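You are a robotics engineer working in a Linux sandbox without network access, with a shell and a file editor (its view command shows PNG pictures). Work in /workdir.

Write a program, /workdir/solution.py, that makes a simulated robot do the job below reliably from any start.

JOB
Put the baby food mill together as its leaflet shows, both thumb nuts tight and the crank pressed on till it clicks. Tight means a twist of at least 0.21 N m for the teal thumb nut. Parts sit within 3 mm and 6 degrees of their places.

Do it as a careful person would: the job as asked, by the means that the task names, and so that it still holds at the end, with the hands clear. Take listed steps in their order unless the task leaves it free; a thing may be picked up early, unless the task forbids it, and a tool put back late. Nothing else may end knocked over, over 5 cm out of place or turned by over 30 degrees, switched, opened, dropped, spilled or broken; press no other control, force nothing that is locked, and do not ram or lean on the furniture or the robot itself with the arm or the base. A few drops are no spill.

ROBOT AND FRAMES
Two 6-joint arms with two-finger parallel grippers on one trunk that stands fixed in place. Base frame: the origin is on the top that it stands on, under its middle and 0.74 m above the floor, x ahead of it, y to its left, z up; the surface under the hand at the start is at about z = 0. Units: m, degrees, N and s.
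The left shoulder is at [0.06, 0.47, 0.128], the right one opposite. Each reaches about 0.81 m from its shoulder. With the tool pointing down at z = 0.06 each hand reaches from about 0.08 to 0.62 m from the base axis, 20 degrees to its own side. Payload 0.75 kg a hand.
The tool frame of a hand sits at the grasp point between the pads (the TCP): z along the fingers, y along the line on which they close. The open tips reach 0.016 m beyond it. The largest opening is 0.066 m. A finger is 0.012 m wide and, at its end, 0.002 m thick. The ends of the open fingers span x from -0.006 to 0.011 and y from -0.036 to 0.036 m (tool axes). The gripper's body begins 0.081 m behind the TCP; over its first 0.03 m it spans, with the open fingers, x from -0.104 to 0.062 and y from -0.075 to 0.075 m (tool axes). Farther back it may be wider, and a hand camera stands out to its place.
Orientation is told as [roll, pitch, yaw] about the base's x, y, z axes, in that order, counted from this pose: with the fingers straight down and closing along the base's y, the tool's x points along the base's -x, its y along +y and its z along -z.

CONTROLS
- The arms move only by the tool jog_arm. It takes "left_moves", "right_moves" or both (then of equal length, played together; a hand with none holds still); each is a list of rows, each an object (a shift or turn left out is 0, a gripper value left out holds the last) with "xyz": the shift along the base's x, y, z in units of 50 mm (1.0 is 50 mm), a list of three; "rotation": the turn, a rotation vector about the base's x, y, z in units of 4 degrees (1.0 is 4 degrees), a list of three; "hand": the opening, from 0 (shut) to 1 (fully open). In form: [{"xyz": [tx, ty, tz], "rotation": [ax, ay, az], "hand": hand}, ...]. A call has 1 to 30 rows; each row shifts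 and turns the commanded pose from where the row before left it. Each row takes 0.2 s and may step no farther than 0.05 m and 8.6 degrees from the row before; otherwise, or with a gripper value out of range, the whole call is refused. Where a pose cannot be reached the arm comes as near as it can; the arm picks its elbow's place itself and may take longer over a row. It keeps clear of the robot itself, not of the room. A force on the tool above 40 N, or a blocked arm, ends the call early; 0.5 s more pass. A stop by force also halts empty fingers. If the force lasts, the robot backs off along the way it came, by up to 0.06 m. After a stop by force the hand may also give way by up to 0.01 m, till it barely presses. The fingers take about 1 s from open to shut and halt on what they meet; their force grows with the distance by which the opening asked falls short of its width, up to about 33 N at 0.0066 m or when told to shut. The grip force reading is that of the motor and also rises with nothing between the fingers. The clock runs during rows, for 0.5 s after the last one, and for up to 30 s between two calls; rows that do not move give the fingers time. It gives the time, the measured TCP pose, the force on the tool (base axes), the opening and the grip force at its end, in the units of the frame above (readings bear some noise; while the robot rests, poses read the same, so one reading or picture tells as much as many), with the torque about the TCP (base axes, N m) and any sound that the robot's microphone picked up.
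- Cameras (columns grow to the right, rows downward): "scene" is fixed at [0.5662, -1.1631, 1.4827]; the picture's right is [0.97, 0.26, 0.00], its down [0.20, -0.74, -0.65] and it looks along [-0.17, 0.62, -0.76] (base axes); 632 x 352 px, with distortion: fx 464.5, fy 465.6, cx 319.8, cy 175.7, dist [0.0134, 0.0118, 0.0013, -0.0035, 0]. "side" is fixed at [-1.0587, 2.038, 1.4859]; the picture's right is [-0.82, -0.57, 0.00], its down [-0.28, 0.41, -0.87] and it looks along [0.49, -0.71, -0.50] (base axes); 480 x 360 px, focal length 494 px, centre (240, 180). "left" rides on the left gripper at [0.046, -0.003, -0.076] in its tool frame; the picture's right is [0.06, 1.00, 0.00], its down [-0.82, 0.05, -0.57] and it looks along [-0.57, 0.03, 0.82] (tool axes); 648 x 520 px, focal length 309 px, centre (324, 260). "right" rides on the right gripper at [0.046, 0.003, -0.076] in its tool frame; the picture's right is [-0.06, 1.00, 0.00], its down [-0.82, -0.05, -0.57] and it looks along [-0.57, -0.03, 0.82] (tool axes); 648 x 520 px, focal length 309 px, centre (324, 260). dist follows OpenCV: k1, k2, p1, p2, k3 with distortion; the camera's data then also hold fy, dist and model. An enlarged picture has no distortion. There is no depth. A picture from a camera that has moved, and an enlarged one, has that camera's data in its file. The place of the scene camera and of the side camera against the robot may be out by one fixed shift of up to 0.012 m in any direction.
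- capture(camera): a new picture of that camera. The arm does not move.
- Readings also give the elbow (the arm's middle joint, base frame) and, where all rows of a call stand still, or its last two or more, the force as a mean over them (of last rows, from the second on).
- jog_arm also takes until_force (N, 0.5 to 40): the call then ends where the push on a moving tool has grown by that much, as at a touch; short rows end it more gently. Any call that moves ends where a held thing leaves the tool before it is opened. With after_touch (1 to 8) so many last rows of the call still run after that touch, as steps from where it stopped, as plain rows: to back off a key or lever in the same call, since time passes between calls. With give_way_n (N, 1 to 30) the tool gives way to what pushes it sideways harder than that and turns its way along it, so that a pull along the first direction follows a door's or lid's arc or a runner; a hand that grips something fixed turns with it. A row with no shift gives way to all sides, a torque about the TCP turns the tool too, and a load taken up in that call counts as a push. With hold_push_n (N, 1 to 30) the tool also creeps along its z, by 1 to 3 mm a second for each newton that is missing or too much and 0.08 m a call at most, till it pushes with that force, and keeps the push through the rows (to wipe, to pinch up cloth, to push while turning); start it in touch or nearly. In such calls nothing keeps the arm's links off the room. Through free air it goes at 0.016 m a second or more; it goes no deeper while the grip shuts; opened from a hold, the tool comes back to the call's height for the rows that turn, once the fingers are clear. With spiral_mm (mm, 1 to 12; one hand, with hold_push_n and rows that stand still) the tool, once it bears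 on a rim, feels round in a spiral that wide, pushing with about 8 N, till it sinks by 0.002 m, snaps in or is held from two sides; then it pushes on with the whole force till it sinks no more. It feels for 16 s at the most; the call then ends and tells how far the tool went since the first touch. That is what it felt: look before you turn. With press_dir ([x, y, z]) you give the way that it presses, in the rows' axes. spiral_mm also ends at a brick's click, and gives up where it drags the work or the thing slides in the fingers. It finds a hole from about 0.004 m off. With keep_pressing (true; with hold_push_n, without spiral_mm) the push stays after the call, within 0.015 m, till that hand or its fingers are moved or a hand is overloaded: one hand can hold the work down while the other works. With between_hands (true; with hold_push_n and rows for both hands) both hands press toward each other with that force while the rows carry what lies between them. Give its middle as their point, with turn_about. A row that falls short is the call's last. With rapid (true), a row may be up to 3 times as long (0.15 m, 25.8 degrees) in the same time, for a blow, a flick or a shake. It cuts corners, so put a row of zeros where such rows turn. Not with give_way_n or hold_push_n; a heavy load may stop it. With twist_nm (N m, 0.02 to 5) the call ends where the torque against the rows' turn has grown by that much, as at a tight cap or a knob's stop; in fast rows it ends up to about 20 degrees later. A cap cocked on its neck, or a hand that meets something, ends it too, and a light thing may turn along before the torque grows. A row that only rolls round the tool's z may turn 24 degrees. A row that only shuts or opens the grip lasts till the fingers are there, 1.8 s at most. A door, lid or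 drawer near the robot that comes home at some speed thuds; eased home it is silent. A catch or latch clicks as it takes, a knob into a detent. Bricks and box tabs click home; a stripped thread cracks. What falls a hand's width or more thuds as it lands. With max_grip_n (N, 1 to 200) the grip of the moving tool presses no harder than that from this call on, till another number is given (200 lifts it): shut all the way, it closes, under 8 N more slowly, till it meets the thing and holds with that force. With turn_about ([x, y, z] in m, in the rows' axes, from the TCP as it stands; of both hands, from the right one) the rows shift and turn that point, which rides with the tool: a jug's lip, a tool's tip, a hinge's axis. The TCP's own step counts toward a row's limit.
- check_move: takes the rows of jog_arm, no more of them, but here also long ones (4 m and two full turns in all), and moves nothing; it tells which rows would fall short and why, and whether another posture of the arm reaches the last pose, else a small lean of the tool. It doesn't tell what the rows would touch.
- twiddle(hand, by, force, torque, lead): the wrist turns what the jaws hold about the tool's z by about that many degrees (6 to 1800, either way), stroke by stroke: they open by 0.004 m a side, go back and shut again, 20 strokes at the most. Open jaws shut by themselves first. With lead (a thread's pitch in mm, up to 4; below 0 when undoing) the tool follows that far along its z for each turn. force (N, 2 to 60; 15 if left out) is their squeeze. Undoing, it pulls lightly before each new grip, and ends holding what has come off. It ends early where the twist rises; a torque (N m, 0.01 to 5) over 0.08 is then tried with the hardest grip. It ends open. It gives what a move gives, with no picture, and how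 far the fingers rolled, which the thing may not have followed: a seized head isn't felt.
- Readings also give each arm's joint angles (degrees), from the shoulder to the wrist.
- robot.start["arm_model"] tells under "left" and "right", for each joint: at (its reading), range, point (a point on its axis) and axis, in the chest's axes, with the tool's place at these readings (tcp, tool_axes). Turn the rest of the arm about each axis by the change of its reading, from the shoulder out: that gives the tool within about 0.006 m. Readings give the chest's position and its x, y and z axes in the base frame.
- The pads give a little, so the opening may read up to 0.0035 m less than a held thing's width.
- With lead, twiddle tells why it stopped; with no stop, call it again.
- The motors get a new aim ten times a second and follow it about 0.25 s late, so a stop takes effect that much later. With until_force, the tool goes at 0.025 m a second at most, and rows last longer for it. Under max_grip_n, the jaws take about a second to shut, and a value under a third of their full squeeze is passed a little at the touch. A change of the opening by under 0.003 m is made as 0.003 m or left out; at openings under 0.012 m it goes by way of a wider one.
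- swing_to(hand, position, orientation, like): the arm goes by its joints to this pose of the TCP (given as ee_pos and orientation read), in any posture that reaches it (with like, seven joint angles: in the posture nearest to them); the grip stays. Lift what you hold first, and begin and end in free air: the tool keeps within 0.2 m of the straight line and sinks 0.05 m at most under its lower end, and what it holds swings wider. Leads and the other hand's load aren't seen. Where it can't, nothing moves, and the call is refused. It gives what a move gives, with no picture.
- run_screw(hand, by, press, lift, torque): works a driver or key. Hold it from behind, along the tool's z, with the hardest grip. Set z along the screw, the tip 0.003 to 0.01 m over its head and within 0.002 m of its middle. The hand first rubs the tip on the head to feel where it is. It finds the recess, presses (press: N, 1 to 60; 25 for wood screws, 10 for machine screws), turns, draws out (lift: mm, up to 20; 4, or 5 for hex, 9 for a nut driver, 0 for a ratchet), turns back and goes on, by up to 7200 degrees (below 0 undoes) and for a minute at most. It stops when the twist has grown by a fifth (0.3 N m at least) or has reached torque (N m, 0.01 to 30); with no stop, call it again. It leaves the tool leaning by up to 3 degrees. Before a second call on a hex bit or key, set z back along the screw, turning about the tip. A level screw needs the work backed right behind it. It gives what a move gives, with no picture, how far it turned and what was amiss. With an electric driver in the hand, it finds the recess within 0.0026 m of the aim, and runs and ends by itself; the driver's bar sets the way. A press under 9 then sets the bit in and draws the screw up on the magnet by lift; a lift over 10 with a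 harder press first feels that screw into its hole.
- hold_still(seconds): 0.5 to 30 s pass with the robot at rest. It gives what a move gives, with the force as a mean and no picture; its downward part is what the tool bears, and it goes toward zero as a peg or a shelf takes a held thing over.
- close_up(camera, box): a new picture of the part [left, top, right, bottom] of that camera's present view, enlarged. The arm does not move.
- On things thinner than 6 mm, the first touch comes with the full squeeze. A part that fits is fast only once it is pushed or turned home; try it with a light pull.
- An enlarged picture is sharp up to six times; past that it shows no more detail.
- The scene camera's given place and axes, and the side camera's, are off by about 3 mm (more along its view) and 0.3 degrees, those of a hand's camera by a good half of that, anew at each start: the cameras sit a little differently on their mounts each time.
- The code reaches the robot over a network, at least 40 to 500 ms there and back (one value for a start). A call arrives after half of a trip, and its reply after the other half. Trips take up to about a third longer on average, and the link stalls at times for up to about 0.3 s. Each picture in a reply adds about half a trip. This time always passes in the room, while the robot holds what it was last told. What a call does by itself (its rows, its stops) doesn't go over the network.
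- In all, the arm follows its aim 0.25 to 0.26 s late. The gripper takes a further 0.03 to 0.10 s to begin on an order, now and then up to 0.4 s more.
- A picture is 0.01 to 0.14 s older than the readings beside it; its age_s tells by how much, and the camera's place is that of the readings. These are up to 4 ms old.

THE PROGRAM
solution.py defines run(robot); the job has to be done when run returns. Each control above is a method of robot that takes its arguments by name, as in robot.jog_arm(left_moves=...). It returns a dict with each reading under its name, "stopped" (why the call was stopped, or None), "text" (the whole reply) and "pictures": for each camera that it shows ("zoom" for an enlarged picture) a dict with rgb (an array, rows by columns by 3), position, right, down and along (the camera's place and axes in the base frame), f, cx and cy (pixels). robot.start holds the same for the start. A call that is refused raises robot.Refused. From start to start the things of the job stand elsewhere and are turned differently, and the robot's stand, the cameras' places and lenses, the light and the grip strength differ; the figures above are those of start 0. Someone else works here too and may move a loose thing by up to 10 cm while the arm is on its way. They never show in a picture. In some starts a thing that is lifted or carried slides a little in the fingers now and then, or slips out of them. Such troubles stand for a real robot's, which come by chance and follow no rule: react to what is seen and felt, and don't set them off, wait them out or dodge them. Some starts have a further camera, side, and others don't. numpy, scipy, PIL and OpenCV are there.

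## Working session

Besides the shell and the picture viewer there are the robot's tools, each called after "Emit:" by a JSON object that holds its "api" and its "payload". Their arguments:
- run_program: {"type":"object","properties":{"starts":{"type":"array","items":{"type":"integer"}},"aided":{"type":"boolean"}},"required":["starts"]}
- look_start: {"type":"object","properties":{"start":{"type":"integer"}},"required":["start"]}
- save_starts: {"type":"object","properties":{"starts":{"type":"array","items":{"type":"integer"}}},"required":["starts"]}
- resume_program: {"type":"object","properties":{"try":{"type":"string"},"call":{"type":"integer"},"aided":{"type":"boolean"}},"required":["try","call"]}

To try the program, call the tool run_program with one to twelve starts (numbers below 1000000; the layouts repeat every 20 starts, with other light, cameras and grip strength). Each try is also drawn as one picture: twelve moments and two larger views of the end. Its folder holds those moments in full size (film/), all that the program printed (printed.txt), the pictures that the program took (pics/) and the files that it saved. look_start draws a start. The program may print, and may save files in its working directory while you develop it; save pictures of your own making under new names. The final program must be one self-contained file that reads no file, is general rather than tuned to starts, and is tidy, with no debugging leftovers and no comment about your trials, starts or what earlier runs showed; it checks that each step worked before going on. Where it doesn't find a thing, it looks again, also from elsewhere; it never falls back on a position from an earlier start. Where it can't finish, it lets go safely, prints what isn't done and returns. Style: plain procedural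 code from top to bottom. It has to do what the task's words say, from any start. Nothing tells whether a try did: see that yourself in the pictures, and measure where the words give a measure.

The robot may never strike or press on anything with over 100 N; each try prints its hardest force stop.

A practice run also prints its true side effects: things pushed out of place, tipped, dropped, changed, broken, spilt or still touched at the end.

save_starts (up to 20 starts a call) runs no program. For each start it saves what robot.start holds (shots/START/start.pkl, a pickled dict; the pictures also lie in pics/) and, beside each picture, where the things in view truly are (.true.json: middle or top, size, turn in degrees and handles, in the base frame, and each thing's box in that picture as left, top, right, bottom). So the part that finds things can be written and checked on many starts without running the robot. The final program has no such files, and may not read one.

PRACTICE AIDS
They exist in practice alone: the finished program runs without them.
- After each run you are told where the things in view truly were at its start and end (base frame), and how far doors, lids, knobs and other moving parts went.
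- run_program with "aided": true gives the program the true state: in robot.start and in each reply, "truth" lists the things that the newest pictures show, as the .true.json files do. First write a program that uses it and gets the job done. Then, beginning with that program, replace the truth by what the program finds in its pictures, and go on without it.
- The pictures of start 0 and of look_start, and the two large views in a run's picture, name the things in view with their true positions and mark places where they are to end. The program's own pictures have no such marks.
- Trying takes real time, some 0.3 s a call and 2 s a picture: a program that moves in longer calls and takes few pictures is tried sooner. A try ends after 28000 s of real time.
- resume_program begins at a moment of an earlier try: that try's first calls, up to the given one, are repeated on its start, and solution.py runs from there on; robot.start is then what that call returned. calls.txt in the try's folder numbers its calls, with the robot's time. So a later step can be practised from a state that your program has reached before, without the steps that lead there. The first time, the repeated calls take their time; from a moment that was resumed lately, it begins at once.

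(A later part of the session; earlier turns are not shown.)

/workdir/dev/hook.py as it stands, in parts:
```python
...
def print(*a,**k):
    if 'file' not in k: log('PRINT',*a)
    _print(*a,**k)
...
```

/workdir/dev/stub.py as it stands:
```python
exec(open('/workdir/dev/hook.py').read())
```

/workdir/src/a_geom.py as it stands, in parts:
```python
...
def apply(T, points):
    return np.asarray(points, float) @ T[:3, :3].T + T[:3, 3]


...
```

Emit:
{"api": "run_program", "payload": {"starts": [151,152,153,154,155,156,157,158,159,160]}}

```text
start 151: the program ran to its end; ended at 867 s after 536 calls; force stops 0; side effects: none; picture: runs/073_start151/film.png
truly, at the start (base frame, m): food mill stand middle [0.295, 0.02, 0.077], turned -90.0 degrees; green catch cup middle [0.27, 0.22, 0.028], turned -90.0 degrees; orange mill hopper middle [0.385, 0.275, 0.033], turned -90.0 degrees; sieve disc middle [0.405, -0.18, 0.013], turned -90.0 degrees; yellow mill paddle middle [0.343, -0.384, 0.038], turned 16.0 degrees; green spacer sleeve middle [0.445, -0.262, 0.016], turned -113.0 degrees; cream mill bridge middle [0.26, -0.235, 0.01], turned -90.0 degrees; teal thumb nut middle [0.33, -0.235, 0.012], turned -90.0 degrees; teal thumb nut middle [0.098, -0.241, 0.008], turned -92.0 degrees; red mill crank middle [0.272, 0.434, 0.01], turned 20.0 degrees; paddle tray middle [0.335, -0.235, 0.01], turned -90.0 degrees; food mill leaflet middle [0.592, 0.146, 0.133], turned -87.0 degrees; hopper tray middle [0.335, 0.275, 0.01], turned -90.0 degrees
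truly, at the end (base frame, m): food mill stand middle [0.293, 0.02, 0.077], turned -90.0 degrees; green catch cup middle [0.293, 0.019, 0.042], turned -90.0 degrees; orange mill hopper middle [0.293, 0.021, 0.1], turned -90.0 degrees; sieve disc middle [0.292, 0.021, 0.087], turned -42.0 degrees; yellow mill paddle middle [0.292, 0.021, 0.121], turned 91.0 degrees; green spacer sleeve middle [0.292, 0.021, 0.115], turned -68.0 degrees; cream mill bridge middle [0.293, 0.021, 0.135], turned -90.0 degrees; teal thumb nut middle [0.293, -0.052, 0.149], turned -67.0 degrees; teal thumb nut middle [0.293, 0.092, 0.149], turned -86.0 degrees; red mill crank middle [0.308, 0.025, 0.167], turned 16.0 degrees; hopper tray middle [0.335, 0.275, 0.01], turned -90.0 degrees; paddle tray middle [0.335, -0.235, 0.01], turned -90.0 degrees; food mill leaflet middle [0.592, 0.146, 0.133], turned -87.0 degrees
Trying again: the hopper is not where it was.
The mill is put together.

start 152: the program ran to its end; ended at 1041 s after 608 calls; force stops 0; side effects: none; picture: runs/073_start152/film.png
truly, at the start (base frame, m): food mill stand middle [0.295, 0.07, 0.077], turned -90.0 degrees; green catch cup middle [0.294, 0.474, 0.024], turned -10.0 degrees; orange mill hopper middle [0.385, 0.325, 0.033], turned -90.0 degrees; sieve disc middle [0.405, -0.13, 0.013], turned -90.0 degrees; yellow mill paddle middle [0.471, -0.249, 0.036], turned 7.0 degrees; green spacer sleeve middle [0.432, -0.338, 0.012], turned 152.0 degrees; cream mill bridge middle [0.26, -0.185, 0.01], turned -90.0 degrees; teal thumb nut middle [0.155, -0.175, 0.008], turned -122.0 degrees; teal thumb nut middle [0.295, -0.337, 0.008], turned -112.0 degrees; red mill crank middle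 [0.25, 0.385, 0.014], turned 49.0 degrees; paddle tray middle [0.335, -0.185, 0.01], turned -90.0 degrees; food mill leaflet middle [0.594, 0.187, 0.133], turned -92.0 degrees; hopper tray middle [0.335, 0.325, 0.01], turned -90.0 degrees
truly, at the end (base frame, m): food mill stand middle [0.292, 0.069, 0.077], turned -91.0 degrees; green catch cup middle [0.292, 0.068, 0.042], turned -56.0 degrees; orange mill hopper middle [0.292, 0.069, 0.1], turned -91.0 degrees; sieve disc middle [0.292, 0.07, 0.087], turned -66.0 degrees; yellow mill paddle middle [0.292, 0.07, 0.121], turned -17.0 degrees; green spacer sleeve middle [0.292, 0.07, 0.115], turned -165.0 degrees; cream mill bridge middle [0.292, 0.069, 0.135], turned -92.0 degrees; teal thumb nut middle [0.29, -0.003, 0.149], turned -155.0 degrees; teal thumb nut middle [0.294, 0.141, 0.149], turned -96.0 degrees; red mill crank middle [0.306, 0.062, 0.167], turned -30.0 degrees; hopper tray middle [0.335, 0.325, 0.01], turned -90.0 degrees; paddle tray middle [0.335, -0.185, 0.01], turned -90.0 degrees; food mill leaflet middle [0.594, 0.187, 0.133], turned -92.0 degrees
The mill is put together.

start 153: the program ran to its end; ended at 919 s after 556 calls; force stops 0; side effects: none; picture: runs/073_start153/film.png
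truly, at the start (base frame, m): food mill stand middle [0.245, 0.02, 0.077], turned -90.0 degrees; green catch cup middle [0.225, 0.24, 0.028], turned -90.0 degrees; orange mill hopper middle [0.34, 0.295, 0.033], turned -90.0 degrees; sieve disc middle [0.355, -0.18, 0.013], turned -90.0 degrees; yellow mill paddle middle [0.385, -0.282, 0.042], turned 130.0 degrees; green spacer sleeve middle [0.292, -0.224, 0.016], turned 119.0 degrees; cream mill bridge middle [0.064, -0.233, 0.006], turned 76.0 degrees; teal thumb nut middle [0.242, -0.383, 0.008], turned -105.0 degrees; teal thumb nut middle [0.198, -0.251, 0.012], turned -134.0 degrees; red mill crank middle [0.225, 0.349, 0.027], turned -90.0 degrees; paddle tray middle [0.285, -0.235, 0.01], turned -90.0 degrees; food mill leaflet middle [0.534, 0.128, 0.133], turned -90.0 degrees; hopper tray middle [0.29, 0.295, 0.01], turned -90.0 degrees
truly, at the end (base frame, m): food mill stand middle [0.245, 0.019, 0.077], turned -91.0 degrees; green catch cup middle [0.245, 0.019, 0.042], turned -90.0 degrees; orange mill hopper middle [0.245, 0.02, 0.1], turned -91.0 degrees; sieve disc middle [0.245, 0.02, 0.087], turned -91.0 degrees; yellow mill paddle middle [0.245, 0.02, 0.121], turned 90.0 degrees; green spacer sleeve middle [0.245, 0.02, 0.115], turned 139.0 degrees; cream mill bridge middle [0.245, 0.02, 0.135], turned 89.0 degrees; teal thumb nut middle [0.245, 0.091, 0.149], turned 69.0 degrees; teal thumb nut middle [0.244, -0.053, 0.149], turned -157.0 degrees; red mill crank middle [0.245, 0.004, 0.167], turned -89.0 degrees; hopper tray middle [0.29, 0.295, 0.01], turned -90.0 degrees; paddle tray middle [0.285, -0.235, 0.01], turned -90.0 degrees; food mill leaflet middle [0.534, 0.128, 0.133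], turned -90.0 degrees
The mill is put together.

start 154: the program ran to its end; ended at 1378 s after 671 calls; force stops 1, the hardest at 44 N; side effects: none; picture: runs/073_start154/film.png
truly, at the start (base frame, m): food mill stand middle [0.295, 0.07, 0.077], turned -90.0 degrees; green catch cup middle [0.27, 0.27, 0.028], turned -90.0 degrees; orange mill hopper middle [0.385, 0.325, 0.033], turned -90.0 degrees; sieve disc middle [0.405, -0.13, 0.013], turned -90.0 degrees; yellow mill paddle middle [0.357, -0.31, 0.038], turned 166.0 degrees; green spacer sleeve middle [0.418, -0.204, 0.016], turned 70.0 degrees; cream mill bridge middle [0.26, -0.185, 0.01], turned -90.0 degrees; teal thumb nut middle [0.093, -0.186, 0.008], turned -117.0 degrees; teal thumb nut middle [0.33, -0.245, 0.012], turned -90.0 degrees; red mill crank middle [0.283, 0.353, 0.014], turned 59.0 degrees; paddle tray middle [0.335, -0.185, 0.01], turned -90.0 degrees; food mill leaflet middle [0.598, 0.193, 0.133], turned -91.0 degrees; hopper tray middle [0.335, 0.325, 0.01], turned -90.0 degrees
truly, at the end (base frame, m): food mill stand middle [0.301, 0.069, 0.077], turned -97.0 degrees; green catch cup middle [0.301, 0.068, 0.042], turned -98.0 degrees; orange mill hopper middle [0.302, 0.069, 0.1], turned -97.0 degrees; sieve disc middle [0.303, 0.07, 0.087], turned -102.0 degrees; yellow mill paddle middle [0.303, 0.069, 0.121], turned 83.0 degrees; green spacer sleeve middle [0.303, 0.07, 0.115], turned 106.0 degrees; cream mill bridge middle [0.302, 0.069, 0.135], turned -97.0 degrees; teal thumb nut middle [0.31, 0.14, 0.149], turned -129.0 degrees; teal thumb nut middle [0.292, -0.003, 0.149], turned -97.0 degrees; red mill crank middle [0.316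, 0.061, 0.167], turned -31.0 degrees; hopper tray middle [0.313, 0.328, 0.01], turned -89.0 degrees; paddle tray middle [0.335, -0.185, 0.01], turned -90.0 degrees; food mill leaflet middle [0.598, 0.193, 0.133], turned -91.0 degrees
Trying again: the sleeve is not where it was.
Trying again: the fingers do not get round the crank.
Trying again: the fingers do not get round the crank.
Trying again: the fingers do not get round the crank.
Trying again: the fingers do not get round the crank.
Trying again: the fingers do not get round the crank.
Trying again: the fingers do not get round the crank.
Trying again: the fingers do not get round the crank.
Trying again: the fingers do not get round the crank.
The mill is put together.

start 155: the program ran to its end; ended at 961 s after 586 calls; force stops 0; side effects: none; picture: runs/073_start155/film.png
truly, at the start (base frame, m): food mill stand middle [0.245, 0.02, 0.077], turned -90.0 degrees; green catch cup middle [0.22, 0.22, 0.028], turned -90.0 degrees; orange mill hopper middle [0.364, 0.272, 0.033], turned -84.0 degrees; sieve disc middle [0.317, -0.384, 0.009], turned 75.0 degrees; yellow mill paddle middle [0.353, -0.182, 0.042], turned -8.0 degrees; green spacer sleeve middle [0.402, -0.28, 0.016], turned 117.0 degrees; cream mill bridge middle [0.21, -0.235, 0.01], turned -90.0 degrees; teal thumb nut middle [0.28, -0.235, 0.012], turned -90.0 degrees; teal thumb nut middle [0.056, -0.226, 0.008], turned -27.0 degrees; red mill crank middle [0.18, 0.313, 0.017], turned 152.0 degrees; food mill leaflet middle [0.537, 0.148, 0.133], turned -89.0 degrees; paddle tray middle [0.285, -0.235, 0.01], turned -90.0 degrees; hopper tray middle [0.285, 0.275, 0.01], turned -90.0 degrees
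truly, at the end (base frame, m): food mill stand middle [0.246, 0.02, 0.077], turned -90.0 degrees; green catch cup middle [0.246, 0.02, 0.042], turned -90.0 degrees; orange mill hopper middle [0.246, 0.02, 0.1], turned -90.0 degrees; sieve disc middle [0.246, 0.021, 0.087], turned 125.0 degrees; yellow mill paddle middle [0.246, 0.02, 0.121], turned 91.0 degrees; green spacer sleeve middle [0.246, 0.021, 0.115], turned 176.0 degrees; cream mill bridge middle [0.247, 0.02, 0.135], turned -90.0 degrees; teal thumb nut middle [0.246, -0.052, 0.149], turned -138.0 degrees; teal thumb nut middle [0.246, 0.092, 0.149], turned -12.0 degrees; red mill crank middle [0.254, 0.007, 0.167], turned -59.0 degrees; hopper tray middle [0.285, 0.275, 0.01], turned -90.0 degrees; paddle tray middle [0.285, -0.235, 0.01], turned -90.0 degrees; food mill leaflet middle [0.537, 0.148, 0.133], turned -89.0 degrees
The mill is put together.

start 156: the program ran to its end; ended at 988 s after 604 calls; force stops 0; side effects: none; picture: runs/073_start156/film.png
truly, at the start (base frame, m): food mill stand middle [0.295, 0.07, 0.077], turned -90.0 degrees; green catch cup middle [0.27, 0.27, 0.028], turned -90.0 degrees; orange mill hopper middle [0.385, 0.325, 0.033], turned -90.0 degrees; sieve disc middle [0.405, -0.13, 0.013], turned -90.0 degrees; yellow mill paddle middle [0.451, -0.221, 0.042], turned 98.0 degrees; green spacer sleeve middle [0.483, -0.16, 0.012], turned -103.0 degrees; cream mill bridge middle [0.26, -0.185, 0.01], turned -90.0 degrees; teal thumb nut middle [0.317, -0.177, 0.012], turned 100.0 degrees; teal thumb nut middle [0.33, -0.245, 0.012], turned -90.0 degrees; red mill crank middle [0.218, 0.459, 0.01], turned 27.0 degrees; paddle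 tray middle [0.335, -0.185, 0.01], turned -90.0 degrees; hopper tray middle [0.335, 0.325, 0.01], turned -90.0 degrees; food mill leaflet middle [0.598, 0.197, 0.133], turned -94.0 degrees
truly, at the end (base frame, m): food mill stand middle [0.295, 0.07, 0.077], turned -90.0 degrees; green catch cup middle [0.295, 0.069, 0.042], turned -90.0 degrees; orange mill hopper middle [0.295, 0.07, 0.101], turned -90.0 degrees; sieve disc middle [0.296, 0.07, 0.087], turned -96.0 degrees; yellow mill paddle middle [0.295, 0.069, 0.121], turned 89.0 degrees; green spacer sleeve middle [0.296, 0.07, 0.115], turned -30.0 degrees; cream mill bridge middle [0.295, 0.069, 0.135], turned -90.0 degrees; teal thumb nut middle [0.294, -0.002, 0.149], turned 78.0 degrees; teal thumb nut middle [0.295, 0.142, 0.149], turned -66.0 degrees; red mill crank middle [0.307, 0.058, 0.167], turned -43.0 degrees; hopper tray middle [0.335, 0.325, 0.01], turned -90.0 degrees; paddle tray middle [0.335, -0.185, 0.01], turned -90.0 degrees; food mill leaflet middle [0.598, 0.197, 0.133], turned -94.0 degrees
Trying again: the sieve is not where it was.
The mill is put together.

start 157: the program ran to its end; ended at 976 s after 585 calls; force stops 0; side effects: none; picture: runs/073_start157/film.png
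truly, at the start (base frame, m): food mill stand middle [0.295, 0.07, 0.077], turned -90.0 degrees; green catch cup middle [0.27, 0.27, 0.028], turned -90.0 degrees; orange mill hopper middle [0.385, 0.325, 0.033], turned -90.0 degrees; sieve disc middle [0.429, -0.16, 0.013], turned 76.0 degrees; yellow mill paddle middle [0.497, -0.353, 0.007], turned 32.0 degrees; green spacer sleeve middle [0.386, -0.224, 0.016], turned -92.0 degrees; cream mill bridge middle [0.294, -0.276, 0.01], turned 176.0 degrees; teal thumb nut middle [0.33, -0.185, 0.012], turned -90.0 degrees; teal thumb nut middle [0.307, -0.333, 0.008], turned -63.0 degrees; red mill crank middle [0.27, 0.379, 0.027], turned -90.0 degrees; paddle tray middle [0.335, -0.185, 0.01], turned -90.0 degrees; hopper tray middle [0.335, 0.325, 0.01], turned -90.0 degrees; food mill leaflet middle [0.578, 0.216, 0.133], turned -90.0 degrees
truly, at the end (base frame, m): food mill stand middle [0.297, 0.069, 0.077], turned -91.0 degrees; green catch cup middle [0.297, 0.069, 0.042], turned -91.0 degrees; orange mill hopper middle [0.297, 0.07, 0.1], turned -91.0 degrees; sieve disc middle [0.298, 0.071, 0.087], turned 105.0 degrees; yellow mill paddle middle [0.298, 0.07, 0.121], turned 88.0 degrees; green spacer sleeve middle [0.298, 0.071, 0.115], turned 55.0 degrees; cream mill bridge middle [0.298, 0.07, 0.135], turned -91.0 degrees; teal thumb nut middle [0.296, -0.003, 0.149], turned -140.0 degrees; teal thumb nut middle [0.298, 0.141, 0.149], turned -27.0 degrees; red mill crank middle [0.297, 0.054, 0.167], turned -91.0 degrees; hopper tray middle [0.335, 0.325, 0.01], turned -90.0 degrees; paddle tray middle [0.335, -0.185, 0.01], turned -90.0 degrees; food mill leaflet middle [0.578, 0.216, 0.133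], turned -90.0 degrees
The mill is put together.

start 158: the program ran to its end; ended at 945 s after 559 calls; force stops 0; side effects: none; picture: runs/073_start158/film.png
truly, at the start (base frame, m): food mill stand middle [0.245, 0.02, 0.077], turned -90.0 degrees; green catch cup middle [0.22, 0.22, 0.028], turned -90.0 degrees; orange mill hopper middle [0.335, 0.275, 0.033], turned -90.0 degrees; sieve disc middle [0.394, -0.389, 0.009], turned -19.0 degrees; yellow mill paddle middle [0.4, -0.297, 0.042], turned 66.0 degrees; green spacer sleeve middle [0.289, -0.312, 0.016], turned 104.0 degrees; cream mill bridge middle [0.21, -0.235, 0.01], turned -90.0 degrees; teal thumb nut middle [0.276, -0.388, 0.008], turned 9.0 degrees; teal thumb nut middle [0.101, -0.252, 0.008], turned 25.0 degrees; paddle tray middle [0.285, -0.235, 0.01], turned -90.0 degrees; hopper tray middle [0.285, 0.275, 0.01], turned -90.0 degrees; food mill leaflet middle [0.55, 0.207, 0.133], turned -93.0 degrees; pizza box lid middle [0.245, -0.074, -0.168], turned to 0.0 degrees (shut 90.0, open 0.0); pizza box middle [0.245, 0.152, -0.168], turned -180.0 degrees; pizza box right side middle [0.134, 0.152, -0.168], turned to 0.0 degrees (shut 90.0, open 0.0)
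truly, at the end (base frame, m): food mill stand middle [0.247, 0.02, 0.077], turned -91.0 degrees; green catch cup middle [0.248, 0.018, 0.042], turned -91.0 degrees; orange mill hopper middle [0.246, 0.019, 0.101], turned -91.0 degrees; sieve disc middle [0.246, 0.019, 0.087], turned 26.0 degrees; yellow mill paddle middle [0.246, 0.019, 0.121], turned 89.0 degrees; green spacer sleeve middle [0.245, 0.019, 0.115], turned 146.0 degrees; cream mill bridge middle [0.246, 0.019, 0.135], turned -91.0 degrees; teal thumb nut middle [0.248, 0.092, 0.149], turned 53.0 degrees; teal thumb nut middle [0.245, -0.052, 0.149], turned -8.0 degrees; red mill crank middle [0.253, 0.005, 0.167], turned -62.0 degrees; hopper tray middle [0.285, 0.273, 0.01], turned -90.0 degrees; paddle tray middle [0.285, -0.235, 0.01], turned -90.0 degrees; food mill leaflet middle [0.55, 0.207, 0.133], turned -93.0 degrees; cake tray middle [0.245, -0.325, -0.164], turned -90.0 degrees
truly, parts that move: pizza box lid turns from 90 (shut) to 0 (open) degrees: 0 at the start, 0 to 0 on the way, 0 at the end; pizza box right side turns from 90 (shut) to 0 (open) degrees: 0 at the start, 0 to 0 on the way, 0 at the end
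The mill is put together.

start 159: the program ran to its end; ended at 1039 s after 580 calls; force stops 0; side effects: none; picture: runs/073_start159/film.png
truly, at the start (base frame, m): food mill stand middle [0.295, 0.07, 0.077], turned -90.0 degrees; green catch cup middle [0.27, 0.27, 0.028], turned -90.0 degrees; orange mill hopper middle [0.385, 0.325, 0.033], turned -90.0 degrees; sieve disc middle [0.405, -0.13, 0.013], turned -90.0 degrees; yellow mill paddle middle [0.391, -0.263, 0.042], turned 162.0 degrees; green spacer sleeve middle [0.383, -0.334, 0.012], turned 140.0 degrees; cream mill bridge middle [0.26, -0.185, 0.01], turned -90.0 degrees; teal thumb nut middle [0.33, -0.185, 0.012], turned -90.0 degrees; teal thumb nut middle [0.331, -0.335, 0.008], turned -99.0 degrees; red mill crank middle [0.295, 0.476, 0.01], turned -4.0 degrees; paddle tray middle [0.335, -0.185, 0.01], turned -90.0 degrees; food mill leaflet middle [0.594, 0.204, 0.133], turned -86.0 degrees; hopper tray middle [0.335, 0.325, 0.01], turned -90.0 degrees
truly, at the end (base frame, m): food mill stand middle [0.293, 0.07, 0.077], turned -91.0 degrees; green catch cup middle [0.294, 0.069, 0.042], turned -91.0 degrees; orange mill hopper middle [0.294, 0.07, 0.101], turned -91.0 degrees; sieve disc middle [0.294, 0.071, 0.087], turned -111.0 degrees; yellow mill paddle middle [0.294, 0.071, 0.121], turned -92.0 degrees; green spacer sleeve middle [0.295, 0.071, 0.115], turned -177.0 degrees; cream mill bridge middle [0.294, 0.07, 0.135], turned -91.0 degrees; teal thumb nut middle [0.291, -0.002, 0.149], turned -132.0 degrees; teal thumb nut middle [0.295, 0.142, 0.149], turned -56.0 degrees; red mill crank middle [0.305, 0.06, 0.167], turned -44.0 degrees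; hopper tray middle [0.335, 0.325, 0.01], turned -90.0 degrees; paddle tray middle [0.335, -0.185, 0.01], turned -90.0 degrees; food mill leaflet middle [0.594, 0.204, 0.133], turned -86.0 degrees
Trying again: the sieve is not where it was.
The mill is put together.

start 160: the program ran to its end; ended at 884 s after 578 calls; force stops 0; side effects: none; picture: runs/073_start160/film.png
truly, at the start (base frame, m): food mill stand middle [0.295, 0.07, 0.077], turned -90.0 degrees; green catch cup middle [0.27, 0.27, 0.028], turned -90.0 degrees; orange mill hopper middle [0.385, 0.325, 0.033], turned -90.0 degrees; sieve disc middle [0.342, -0.337, 0.009], turned 27.0 degrees; yellow mill paddle middle [0.407, -0.293, 0.042], turned -91.0 degrees; green spacer sleeve middle [0.343, -0.248, 0.016], turned 99.0 degrees; cream mill bridge middle [0.26, -0.185, 0.01], turned -90.0 degrees; teal thumb nut middle [0.33, -0.185, 0.012], turned -90.0 degrees; teal thumb nut middle [0.08, -0.212, 0.008], turned -130.0 degrees; red mill crank middle [0.227, 0.437, 0.017], turned 125.0 degrees; paddle tray middle [0.335, -0.185, 0.01], turned -90.0 degrees; hopper tray middle [0.335, 0.325, 0.01], turned -90.0 degrees; food mill leaflet middle [0.599, 0.223, 0.133], turned -88.0 degrees; pizza box middle [0.295, 0.202, -0.168], turned -180.0 degrees; pizza box lid middle [0.295, -0.024, -0.168], turned to 0.0 degrees (shut 90.0, open 0.0)
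truly, at the end (base frame, m): food mill stand middle [0.293, 0.068, 0.077], turned -91.0 degrees; green catch cup middle [0.294, 0.067, 0.042], turned -92.0 degrees; orange mill hopper middle [0.292, 0.068, 0.1], turned -91.0 degrees; sieve disc middle [0.293, 0.067, 0.087], turned 73.0 degrees; yellow mill paddle middle [0.293, 0.068, 0.121], turned -90.0 degrees; green spacer sleeve middle [0.294, 0.067, 0.115], turned 113.0 degrees; cream mill bridge middle [0.293, 0.068, 0.135], turned -91.0 degrees; teal thumb nut middle [0.291, -0.004, 0.149], turned -30.0 degrees; teal thumb nut middle [0.294, 0.14, 0.149], turned -132.0 degrees; red mill crank middle [0.307, 0.076, 0.167], turned 32.0 degrees; hopper tray middle [0.335, 0.325, 0.01], turned -90.0 degrees; paddle tray middle [0.335, -0.185, 0.01], turned -90.0 degrees; food mill leaflet middle [0.599, 0.223, 0.133], turned -88.0 degrees; cake tray middle [0.295, -0.275, -0.164], turned -90.0 degrees
truly, parts that move: pizza box lid turns from 90 (shut) to 0 (open) degrees: 0 at the start, 0 to 0 on the way, 0 at the end
The mill is put together.
```

```bash
cd /workdir; python - <<'E'
import glob,os,json
from PIL import Image,ImageDraw
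R='runs/073_start154'
num=lambda f:int(os.path.basename(f).split('_')[0])
calls=[l.split() for l in open(R+'/calls.txt')]
shots=[int(c[0]) for c in calls if c[3] in('capture','close_up')]
b=[f for f in sorted(glob.glob(R+'/pics/*.png'),key=num) if num(f)>0]
sel=list(zip(shots,b))[-48:-12]
M=Image.new('RGB',(1800,1440))
for i,(c,f) in enumerate(sel):
    im=Image.open(f).convert('RGB').rotate(180).resize((300,240)); ImageDraw.Draw(im).text((3,3),f'{c} {os.path.basename(f)}',fill=(255,255,0)); M.paste(im,(i%6*300,i//6*240))
M.save('/tmp/m.png')
E
```

```text
(no output)
```

View /tmp/m.png

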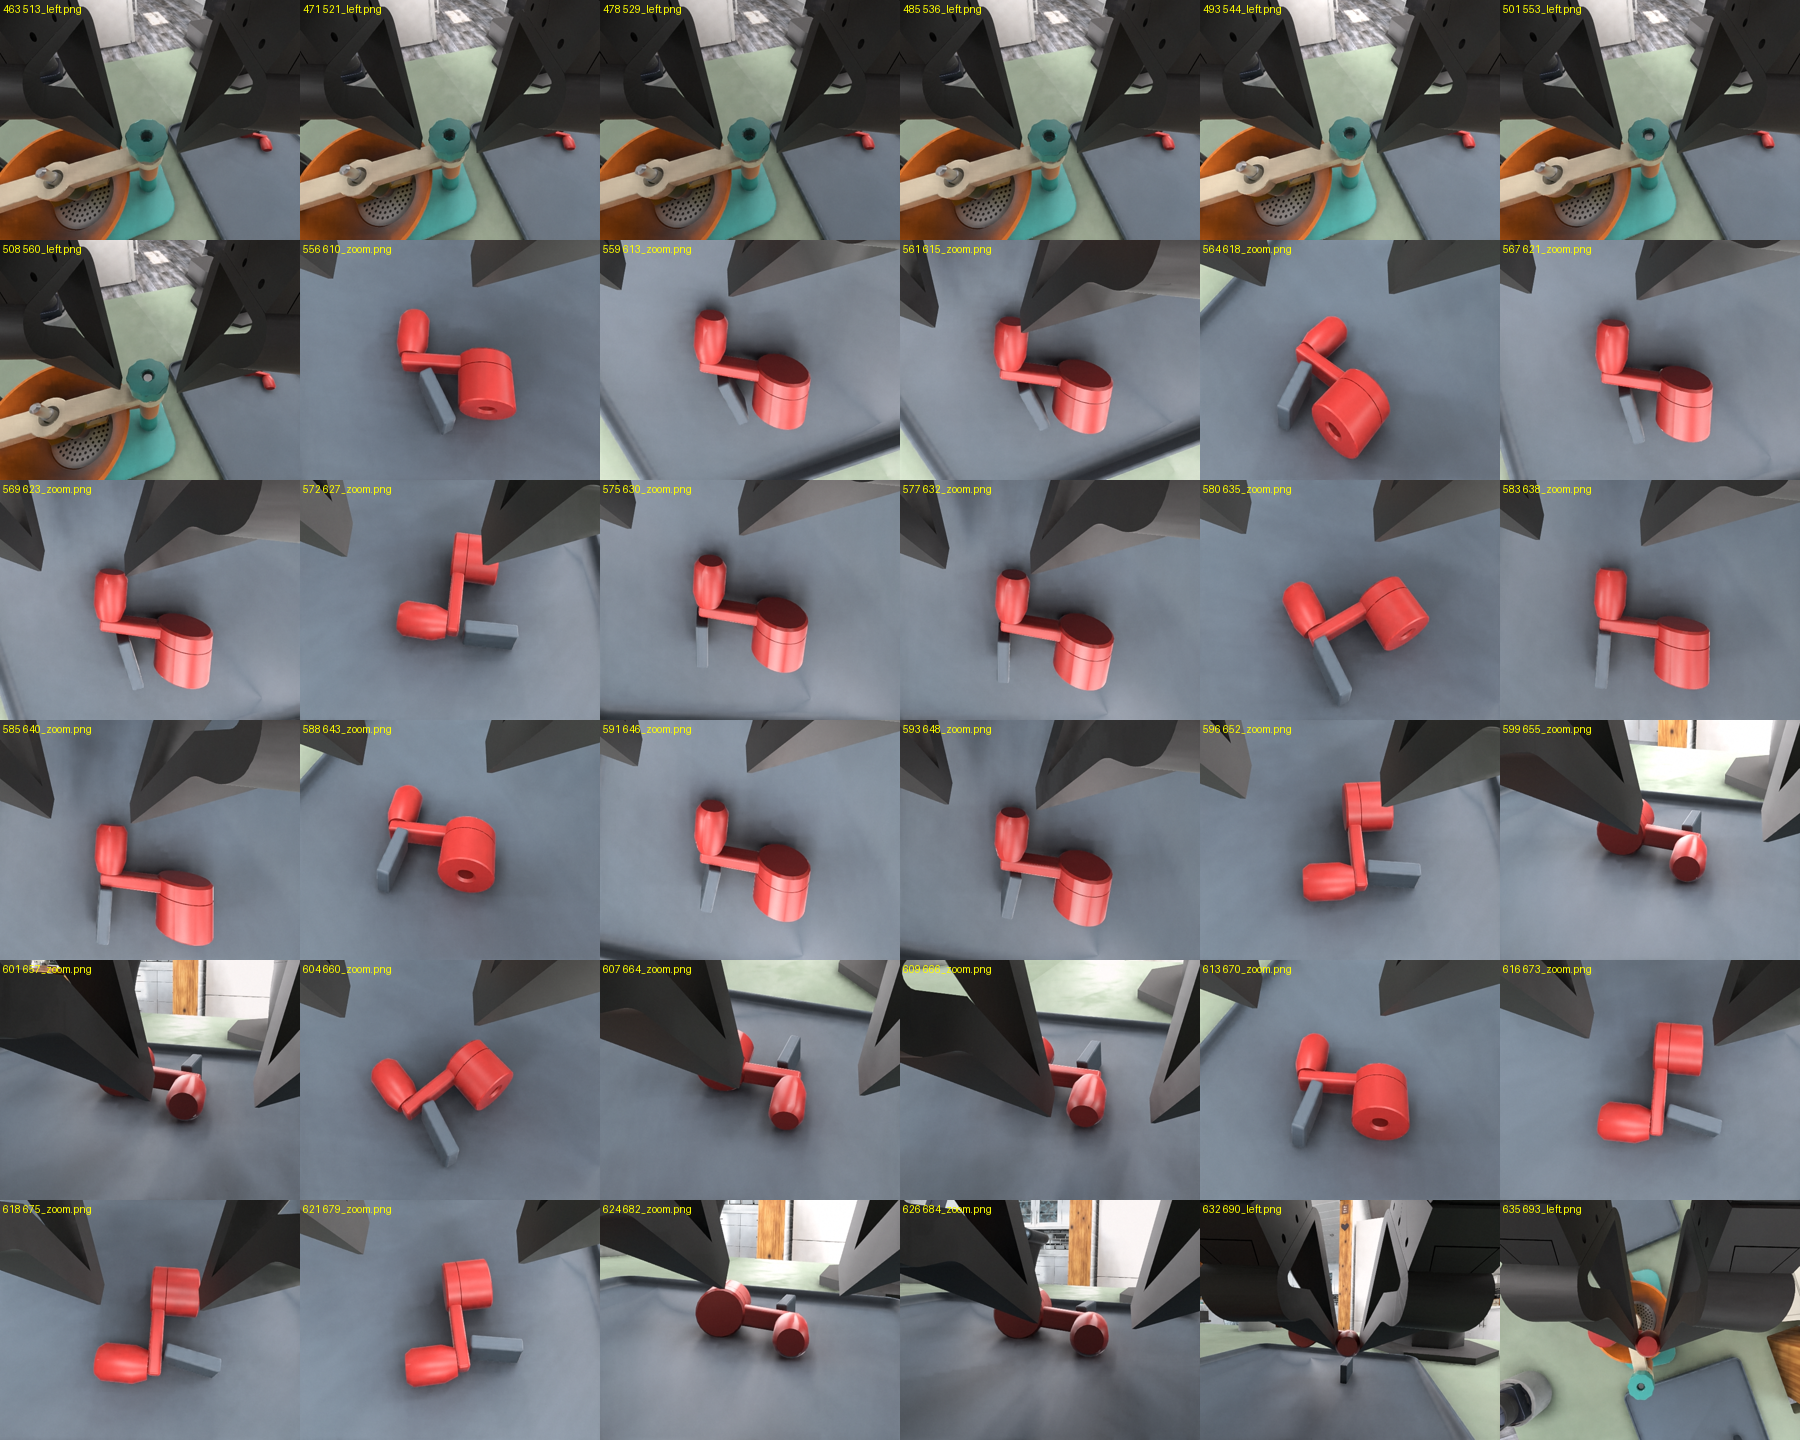

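```bash
cd /workdir; awk 'NR>=500 && NR<=632{printf "%s:%.1f%s ", $1,$2-p,($4=="jog_arm"?"":substr($4,1,2))} {p=$2} END{print ""}' runs/073_start154/calls.txt; grep -n "def run" -A8 dev/stub.py; cat > solution.py <<'E'
def run(robot):
    t=robot.start['text']
    print('\n'.join(l for l in t.split('\n') if not l.startswith(('chest','head'))))
E
```

```text
500:1.4 501:0.3ca 502:4.2 503:1.5 504:1.4 505:1.9 506:3.8 507:1.2 508:0.4ca 509:4.1 510:1.5 511:1.5 512:1.9 513:2.3 514:1.2 515:1.2sw 516:1.1 517:1.7 518:1.4 519:1.3 520:1.6 521:1.7 522:1.8 523:1.6 524:1.7 525:1.7 526:1.6 527:1.8 528:1.8 529:1.7 530:1.8 531:1.6 532:1.8 533:1.7 534:1.7 535:1.8 536:1.7 537:1.6 538:1.7 539:1.7 540:1.7 541:1.6 542:2.0 543:1.7 544:1.7 545:1.7 546:1.7 547:1.6 548:1.7 549:1.8 550:1.6 551:1.3 552:2.4 553:1.8 554:6.2 555:3.6 556:0.4cl 557:3.4 558:3.5 559:0.5cl 560:2.5 561:0.3cl 562:2.3 563:4.8 564:0.4cl 565:10.1 566:4.2 567:0.4cl 568:2.5 569:0.4cl 570:2.2 571:4.2 572:0.4cl 573:3.0 574:4.8 575:0.5cl 576:2.6 577:0.5cl 578:2.2 579:3.8 580:0.3cl 581:8.8 582:3.2 583:0.4cl 584:2.5 585:0.3cl 586:2.3 587:4.2 588:0.5cl 589:7.9 590:4.4 591:0.4cl 592:2.7 593:0.3cl 594:2.3 595:5.0 596:0.4cl 597:10.2 598:4.6 599:0.4cl 600:2.7 601:0.3cl 602:2.2 603:6.7 604:0.5cl 605:30.5 606:6.0 607:0.4cl 608:2.4 609:0.4cl 610:2.2 611:7.2 612:1.9 613:0.3cl 614:31.5 615:4.8 616:0.3cl 617:2.5 618:0.5cl 619:2.2 620:2.1 621:0.3cl 622:31.5 623:4.5 624:0.4cl 625:2.4 626:0.3cl 627:2.1 628:1.1 629:1.1 630:1.4 631:2.0 632:0.3ca 
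```

Emit:
{"api": "resume_program", "payload": {"try": "073_start154", "call": 548}}

```text
start 154: the program ran to its end; ended at 1011 s after 0 calls; force stops 0; side effects: mill stand is still touched; picture: runs/074_start154/film.png
truly, at the start (base frame, m): food mill stand middle [0.295, 0.07, 0.077], turned -90.0 degrees; green catch cup middle [0.27, 0.27, 0.028], turned -90.0 degrees; orange mill hopper middle [0.385, 0.325, 0.033], turned -90.0 degrees; sieve disc middle [0.405, -0.13, 0.013], turned -90.0 degrees; yellow mill paddle middle [0.357, -0.31, 0.038], turned 166.0 degrees; green spacer sleeve middle [0.418, -0.204, 0.016], turned 70.0 degrees; cream mill bridge middle [0.26, -0.185, 0.01], turned -90.0 degrees; teal thumb nut middle [0.093, -0.186, 0.008], turned -117.0 degrees; teal thumb nut middle [0.33, -0.245, 0.012], turned -90.0 degrees; red mill crank middle [0.283, 0.353, 0.014], turned 59.0 degrees; paddle tray middle [0.335, -0.185, 0.01], turned -90.0 degrees; food mill leaflet middle [0.598, 0.193, 0.133], turned -91.0 degrees; hopper tray middle [0.335, 0.325, 0.01], turned -90.0 degrees
truly, at the end (base frame, m): food mill stand middle [0.301, 0.069, 0.077], turned -97.0 degrees; green catch cup middle [0.301, 0.068, 0.042], turned -98.0 degrees; orange mill hopper middle [0.302, 0.069, 0.1], turned -97.0 degrees; sieve disc middle [0.302, 0.07, 0.087], turned -102.0 degrees; green spacer sleeve middle [0.303, 0.071, 0.115], turned 106.0 degrees; cream mill bridge middle [0.302, 0.069, 0.135], turned -97.0 degrees; teal thumb nut middle [0.292, -0.003, 0.149], turned -97.0 degrees; red mill crank middle [0.283, 0.353, 0.014], turned 59.0 degrees; paddle tray middle [0.335, -0.185, 0.01], turned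 -90.0 degrees; hopper tray middle [0.335, 0.325, 0.01], turned -90.0 degrees; food mill leaflet middle [0.598, 0.193, 0.133], turned -91.0 degrees
clock: 1011.2
left_ee_pos: [0.3119, 0.1583, 0.1678]
left_orientation: [2.7, 3.4, -86.0]
left_wrist_force: [0.7, -0.1, 0.2]
left_mean force: [0.98, -1.32, 1.39]
left_wrist_torque: [0.04, 0.05, 0.02]
left_grip_width: 0.0
left_grasp_force: 22.6
left_joint angles: [53.1, 9.6, 0.0, 89.3, -4.2, 82.5, -32.4]
left_elbow: [0.1251, 0.3831, 0.4141]
right_ee_pos: [0.2972, -0.0112, 0.0709]
right_orientation: [0.3, -44.9, 41.2]
right_wrist_force: [-0.9, 0.5, 1.2]
right_mean force: [0.01, 0.02, 0.06]
right_wrist_torque: [0.01, -0.05, 0.0]
right_grip_width: 0.0213
right_grasp_force: 32.7
right_joint angles: [70.1, 18.1, 0.0, 109.3, -61.0, 22.6, 80.3]
right_elbow: [0.1111, -0.3291, 0.395]
left joints allow a turn about the tool's z of: [140.0, -200.0]
```

```bash
cd /workdir; cat > solution.py <<'E'
import numpy as np
from scipy.spatial.transform import Rotation
def run(robot):
    r=robot.start
    for k in range(14):
        print(k,r['left_ee_pos'],r['left_orientation'],'T',r['left_wrist_torque'],'F',r['left_wrist_force'],'w',r['left_grip_width'],r['left_grasp_force'],'| R',r['right_ee_pos'],r['stopped'])
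        z=Rotation.from_euler('xyz',r['left_orientation'],degrees=True).apply([0,0,-1])
        r=robot.jog_arm(left_moves=[{'rotation':(z*2.5/4).tolist()}]+[{'xyz':[0,0,0]}]*3)
        if r['left_grip_width']<0.01: print('lost',r['left_wrist_torque'],r['stopped']); break
    robot.capture(camera='left')
E
```

```text
(no output)
```

Emit:
{"api": "resume_program", "payload": {"try": "073_start154", "call": 519}}

```text
start 154: the program ran to its end; ended at 986 s after 15 calls; force stops 0; side effects: mill stand is still touched; mill nut0 is still touched; picture: runs/075_start154/film.png
truly, at the start (base frame, m): food mill stand middle [0.295, 0.07, 0.077], turned -90.0 degrees; green catch cup middle [0.27, 0.27, 0.028], turned -90.0 degrees; orange mill hopper middle [0.385, 0.325, 0.033], turned -90.0 degrees; sieve disc middle [0.405, -0.13, 0.013], turned -90.0 degrees; yellow mill paddle middle [0.357, -0.31, 0.038], turned 166.0 degrees; green spacer sleeve middle [0.418, -0.204, 0.016], turned 70.0 degrees; cream mill bridge middle [0.26, -0.185, 0.01], turned -90.0 degrees; teal thumb nut middle [0.093, -0.186, 0.008], turned -117.0 degrees; teal thumb nut middle [0.33, -0.245, 0.012], turned -90.0 degrees; red mill crank middle [0.283, 0.353, 0.014], turned 59.0 degrees; paddle tray middle [0.335, -0.185, 0.01], turned -90.0 degrees; food mill leaflet middle [0.598, 0.193, 0.133], turned -91.0 degrees; hopper tray middle [0.335, 0.325, 0.01], turned -90.0 degrees
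truly, at the end (base frame, m): food mill stand middle [0.297, 0.07, 0.077], turned -95.0 degrees; green catch cup middle [0.297, 0.069, 0.042], turned -95.0 degrees; orange mill hopper middle [0.297, 0.07, 0.101], turned -95.0 degrees; sieve disc middle [0.298, 0.071, 0.088], turned -99.0 degrees; cream mill bridge middle [0.298, 0.07, 0.135], turned -95.0 degrees; teal thumb nut middle [0.303, 0.142, 0.149], turned -125.0 degrees; teal thumb nut middle [0.291, -0.002, 0.149], turned -94.0 degrees; red mill crank middle [0.283, 0.353, 0.014], turned 59.0 degrees; paddle tray middle [0.335, -0.185, 0.01], turned -90.0 degrees; hopper tray middle [0.335, 0.325, 0.01], turned -90.0 degrees; food mill leaflet middle [0.598, 0.193, 0.133], turned -91.0 degrees
0 [0.2991, 0.1418, 0.1658] [2.6, -1.2, -15.8] T [-0.02, 0.12, 0.04] F [1.3, -0.5, 1.1] w 0.0283 33.0 | R [0.2959, -0.0103, 0.0708] None
1 [0.299, 0.1419, 0.1658] [2.5, -1.1, -17.3] T [0.17, -0.04, 0.15] F [1.6, -1.8, 0.3] w 0.028 32.8 | R [0.2959, -0.0103, 0.0708] None
2 [0.299, 0.142, 0.1658] [2.6, -1.0, -19.5] T [-0.17, 0.04, 0.18] F [0.8, -0.5, -0.5] w 0.028 32.7 | R [0.2959, -0.0103, 0.0709] None
3 [0.2991, 0.1422, 0.1658] [2.5, -0.8, -21.8] T [0.14, -0.15, 0.18] F [-0.2, 1.2, -0.5] w 0.028 33.1 | R [0.2959, -0.0103, 0.0709] None
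4 [0.2991, 0.1423, 0.1658] [2.5, -0.7, -24.1] T [-0.11, -0.05, 0.24] F [0.6, -1.6, -0.3] w 0.028 32.7 | R [0.2959, -0.0103, 0.0709] None
5 [0.2992, 0.1425, 0.1658] [2.4, -0.5, -26.3] T [0.31, -0.11, 0.32] F [0.6, -1.7, 0.3] w 0.028 32.8 | R [0.2959, -0.0103, 0.0708] None
6 [0.2992, 0.1426, 0.1659] [2.4, -0.4, -28.6] T [-0.24, 0.04, 0.31] F [-0.9, -0.4, -0.1] w 0.028 33.2 | R [0.2959, -0.0103, 0.0709] None
7 [0.2993, 0.1428, 0.1659] [2.3, -0.2, -30.7] T [0.2, -0.12, 0.36] F [-0.8, 0.0, -0.1] w 0.028 33.4 | R [0.2959, -0.0103, 0.0708] None
8 [0.2987, 0.1434, 0.1658] [2.4, 0.1, -34.8] T [0.29, -0.07, 0.12] F [-1.1, 0.0, 0.8] w 0.0277 32.9 | R [0.2959, -0.0103, 0.0708] None
9 [0.2992, 0.1444, 0.1659] [2.4, 0.3, -37.5] T [0.02, 0.1, 0.07] F [-1.2, 3.3, 2.7] w 0.0272 33.2 | R [0.2961, -0.0103, 0.0709] None
10 [0.2994, 0.1449, 0.166] [2.4, 0.4, -39.8] T [0.03, 0.04, 0.12] F [-1.5, 2.9, 2.2] w 0.0269 32.4 | R [0.2961, -0.0103, 0.0709] None
11 [0.2997, 0.1454, 0.1661] [2.4, 0.6, -42.1] T [0.04, 0.03, 0.18] F [-2.1, 3.3, 1.9] w 0.0263 33.5 | R [0.2962, -0.0103, 0.071] None
12 [0.3, 0.1459, 0.1662] [2.4, 0.7, -44.1] T [-0.03, 0.03, 0.17] F [-3.6, 5.3, 0.2] w 0.026 32.8 | R [0.2962, -0.0103, 0.071] None
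13 [0.3007, 0.1463, 0.166] [2.1, 0.8, -46.3] T [0.02, 0.08, 0.23] F [-1.8, 4.1, 1.9] w 0.0258 32.8 | R [0.2964, -0.0103, 0.071] None
```

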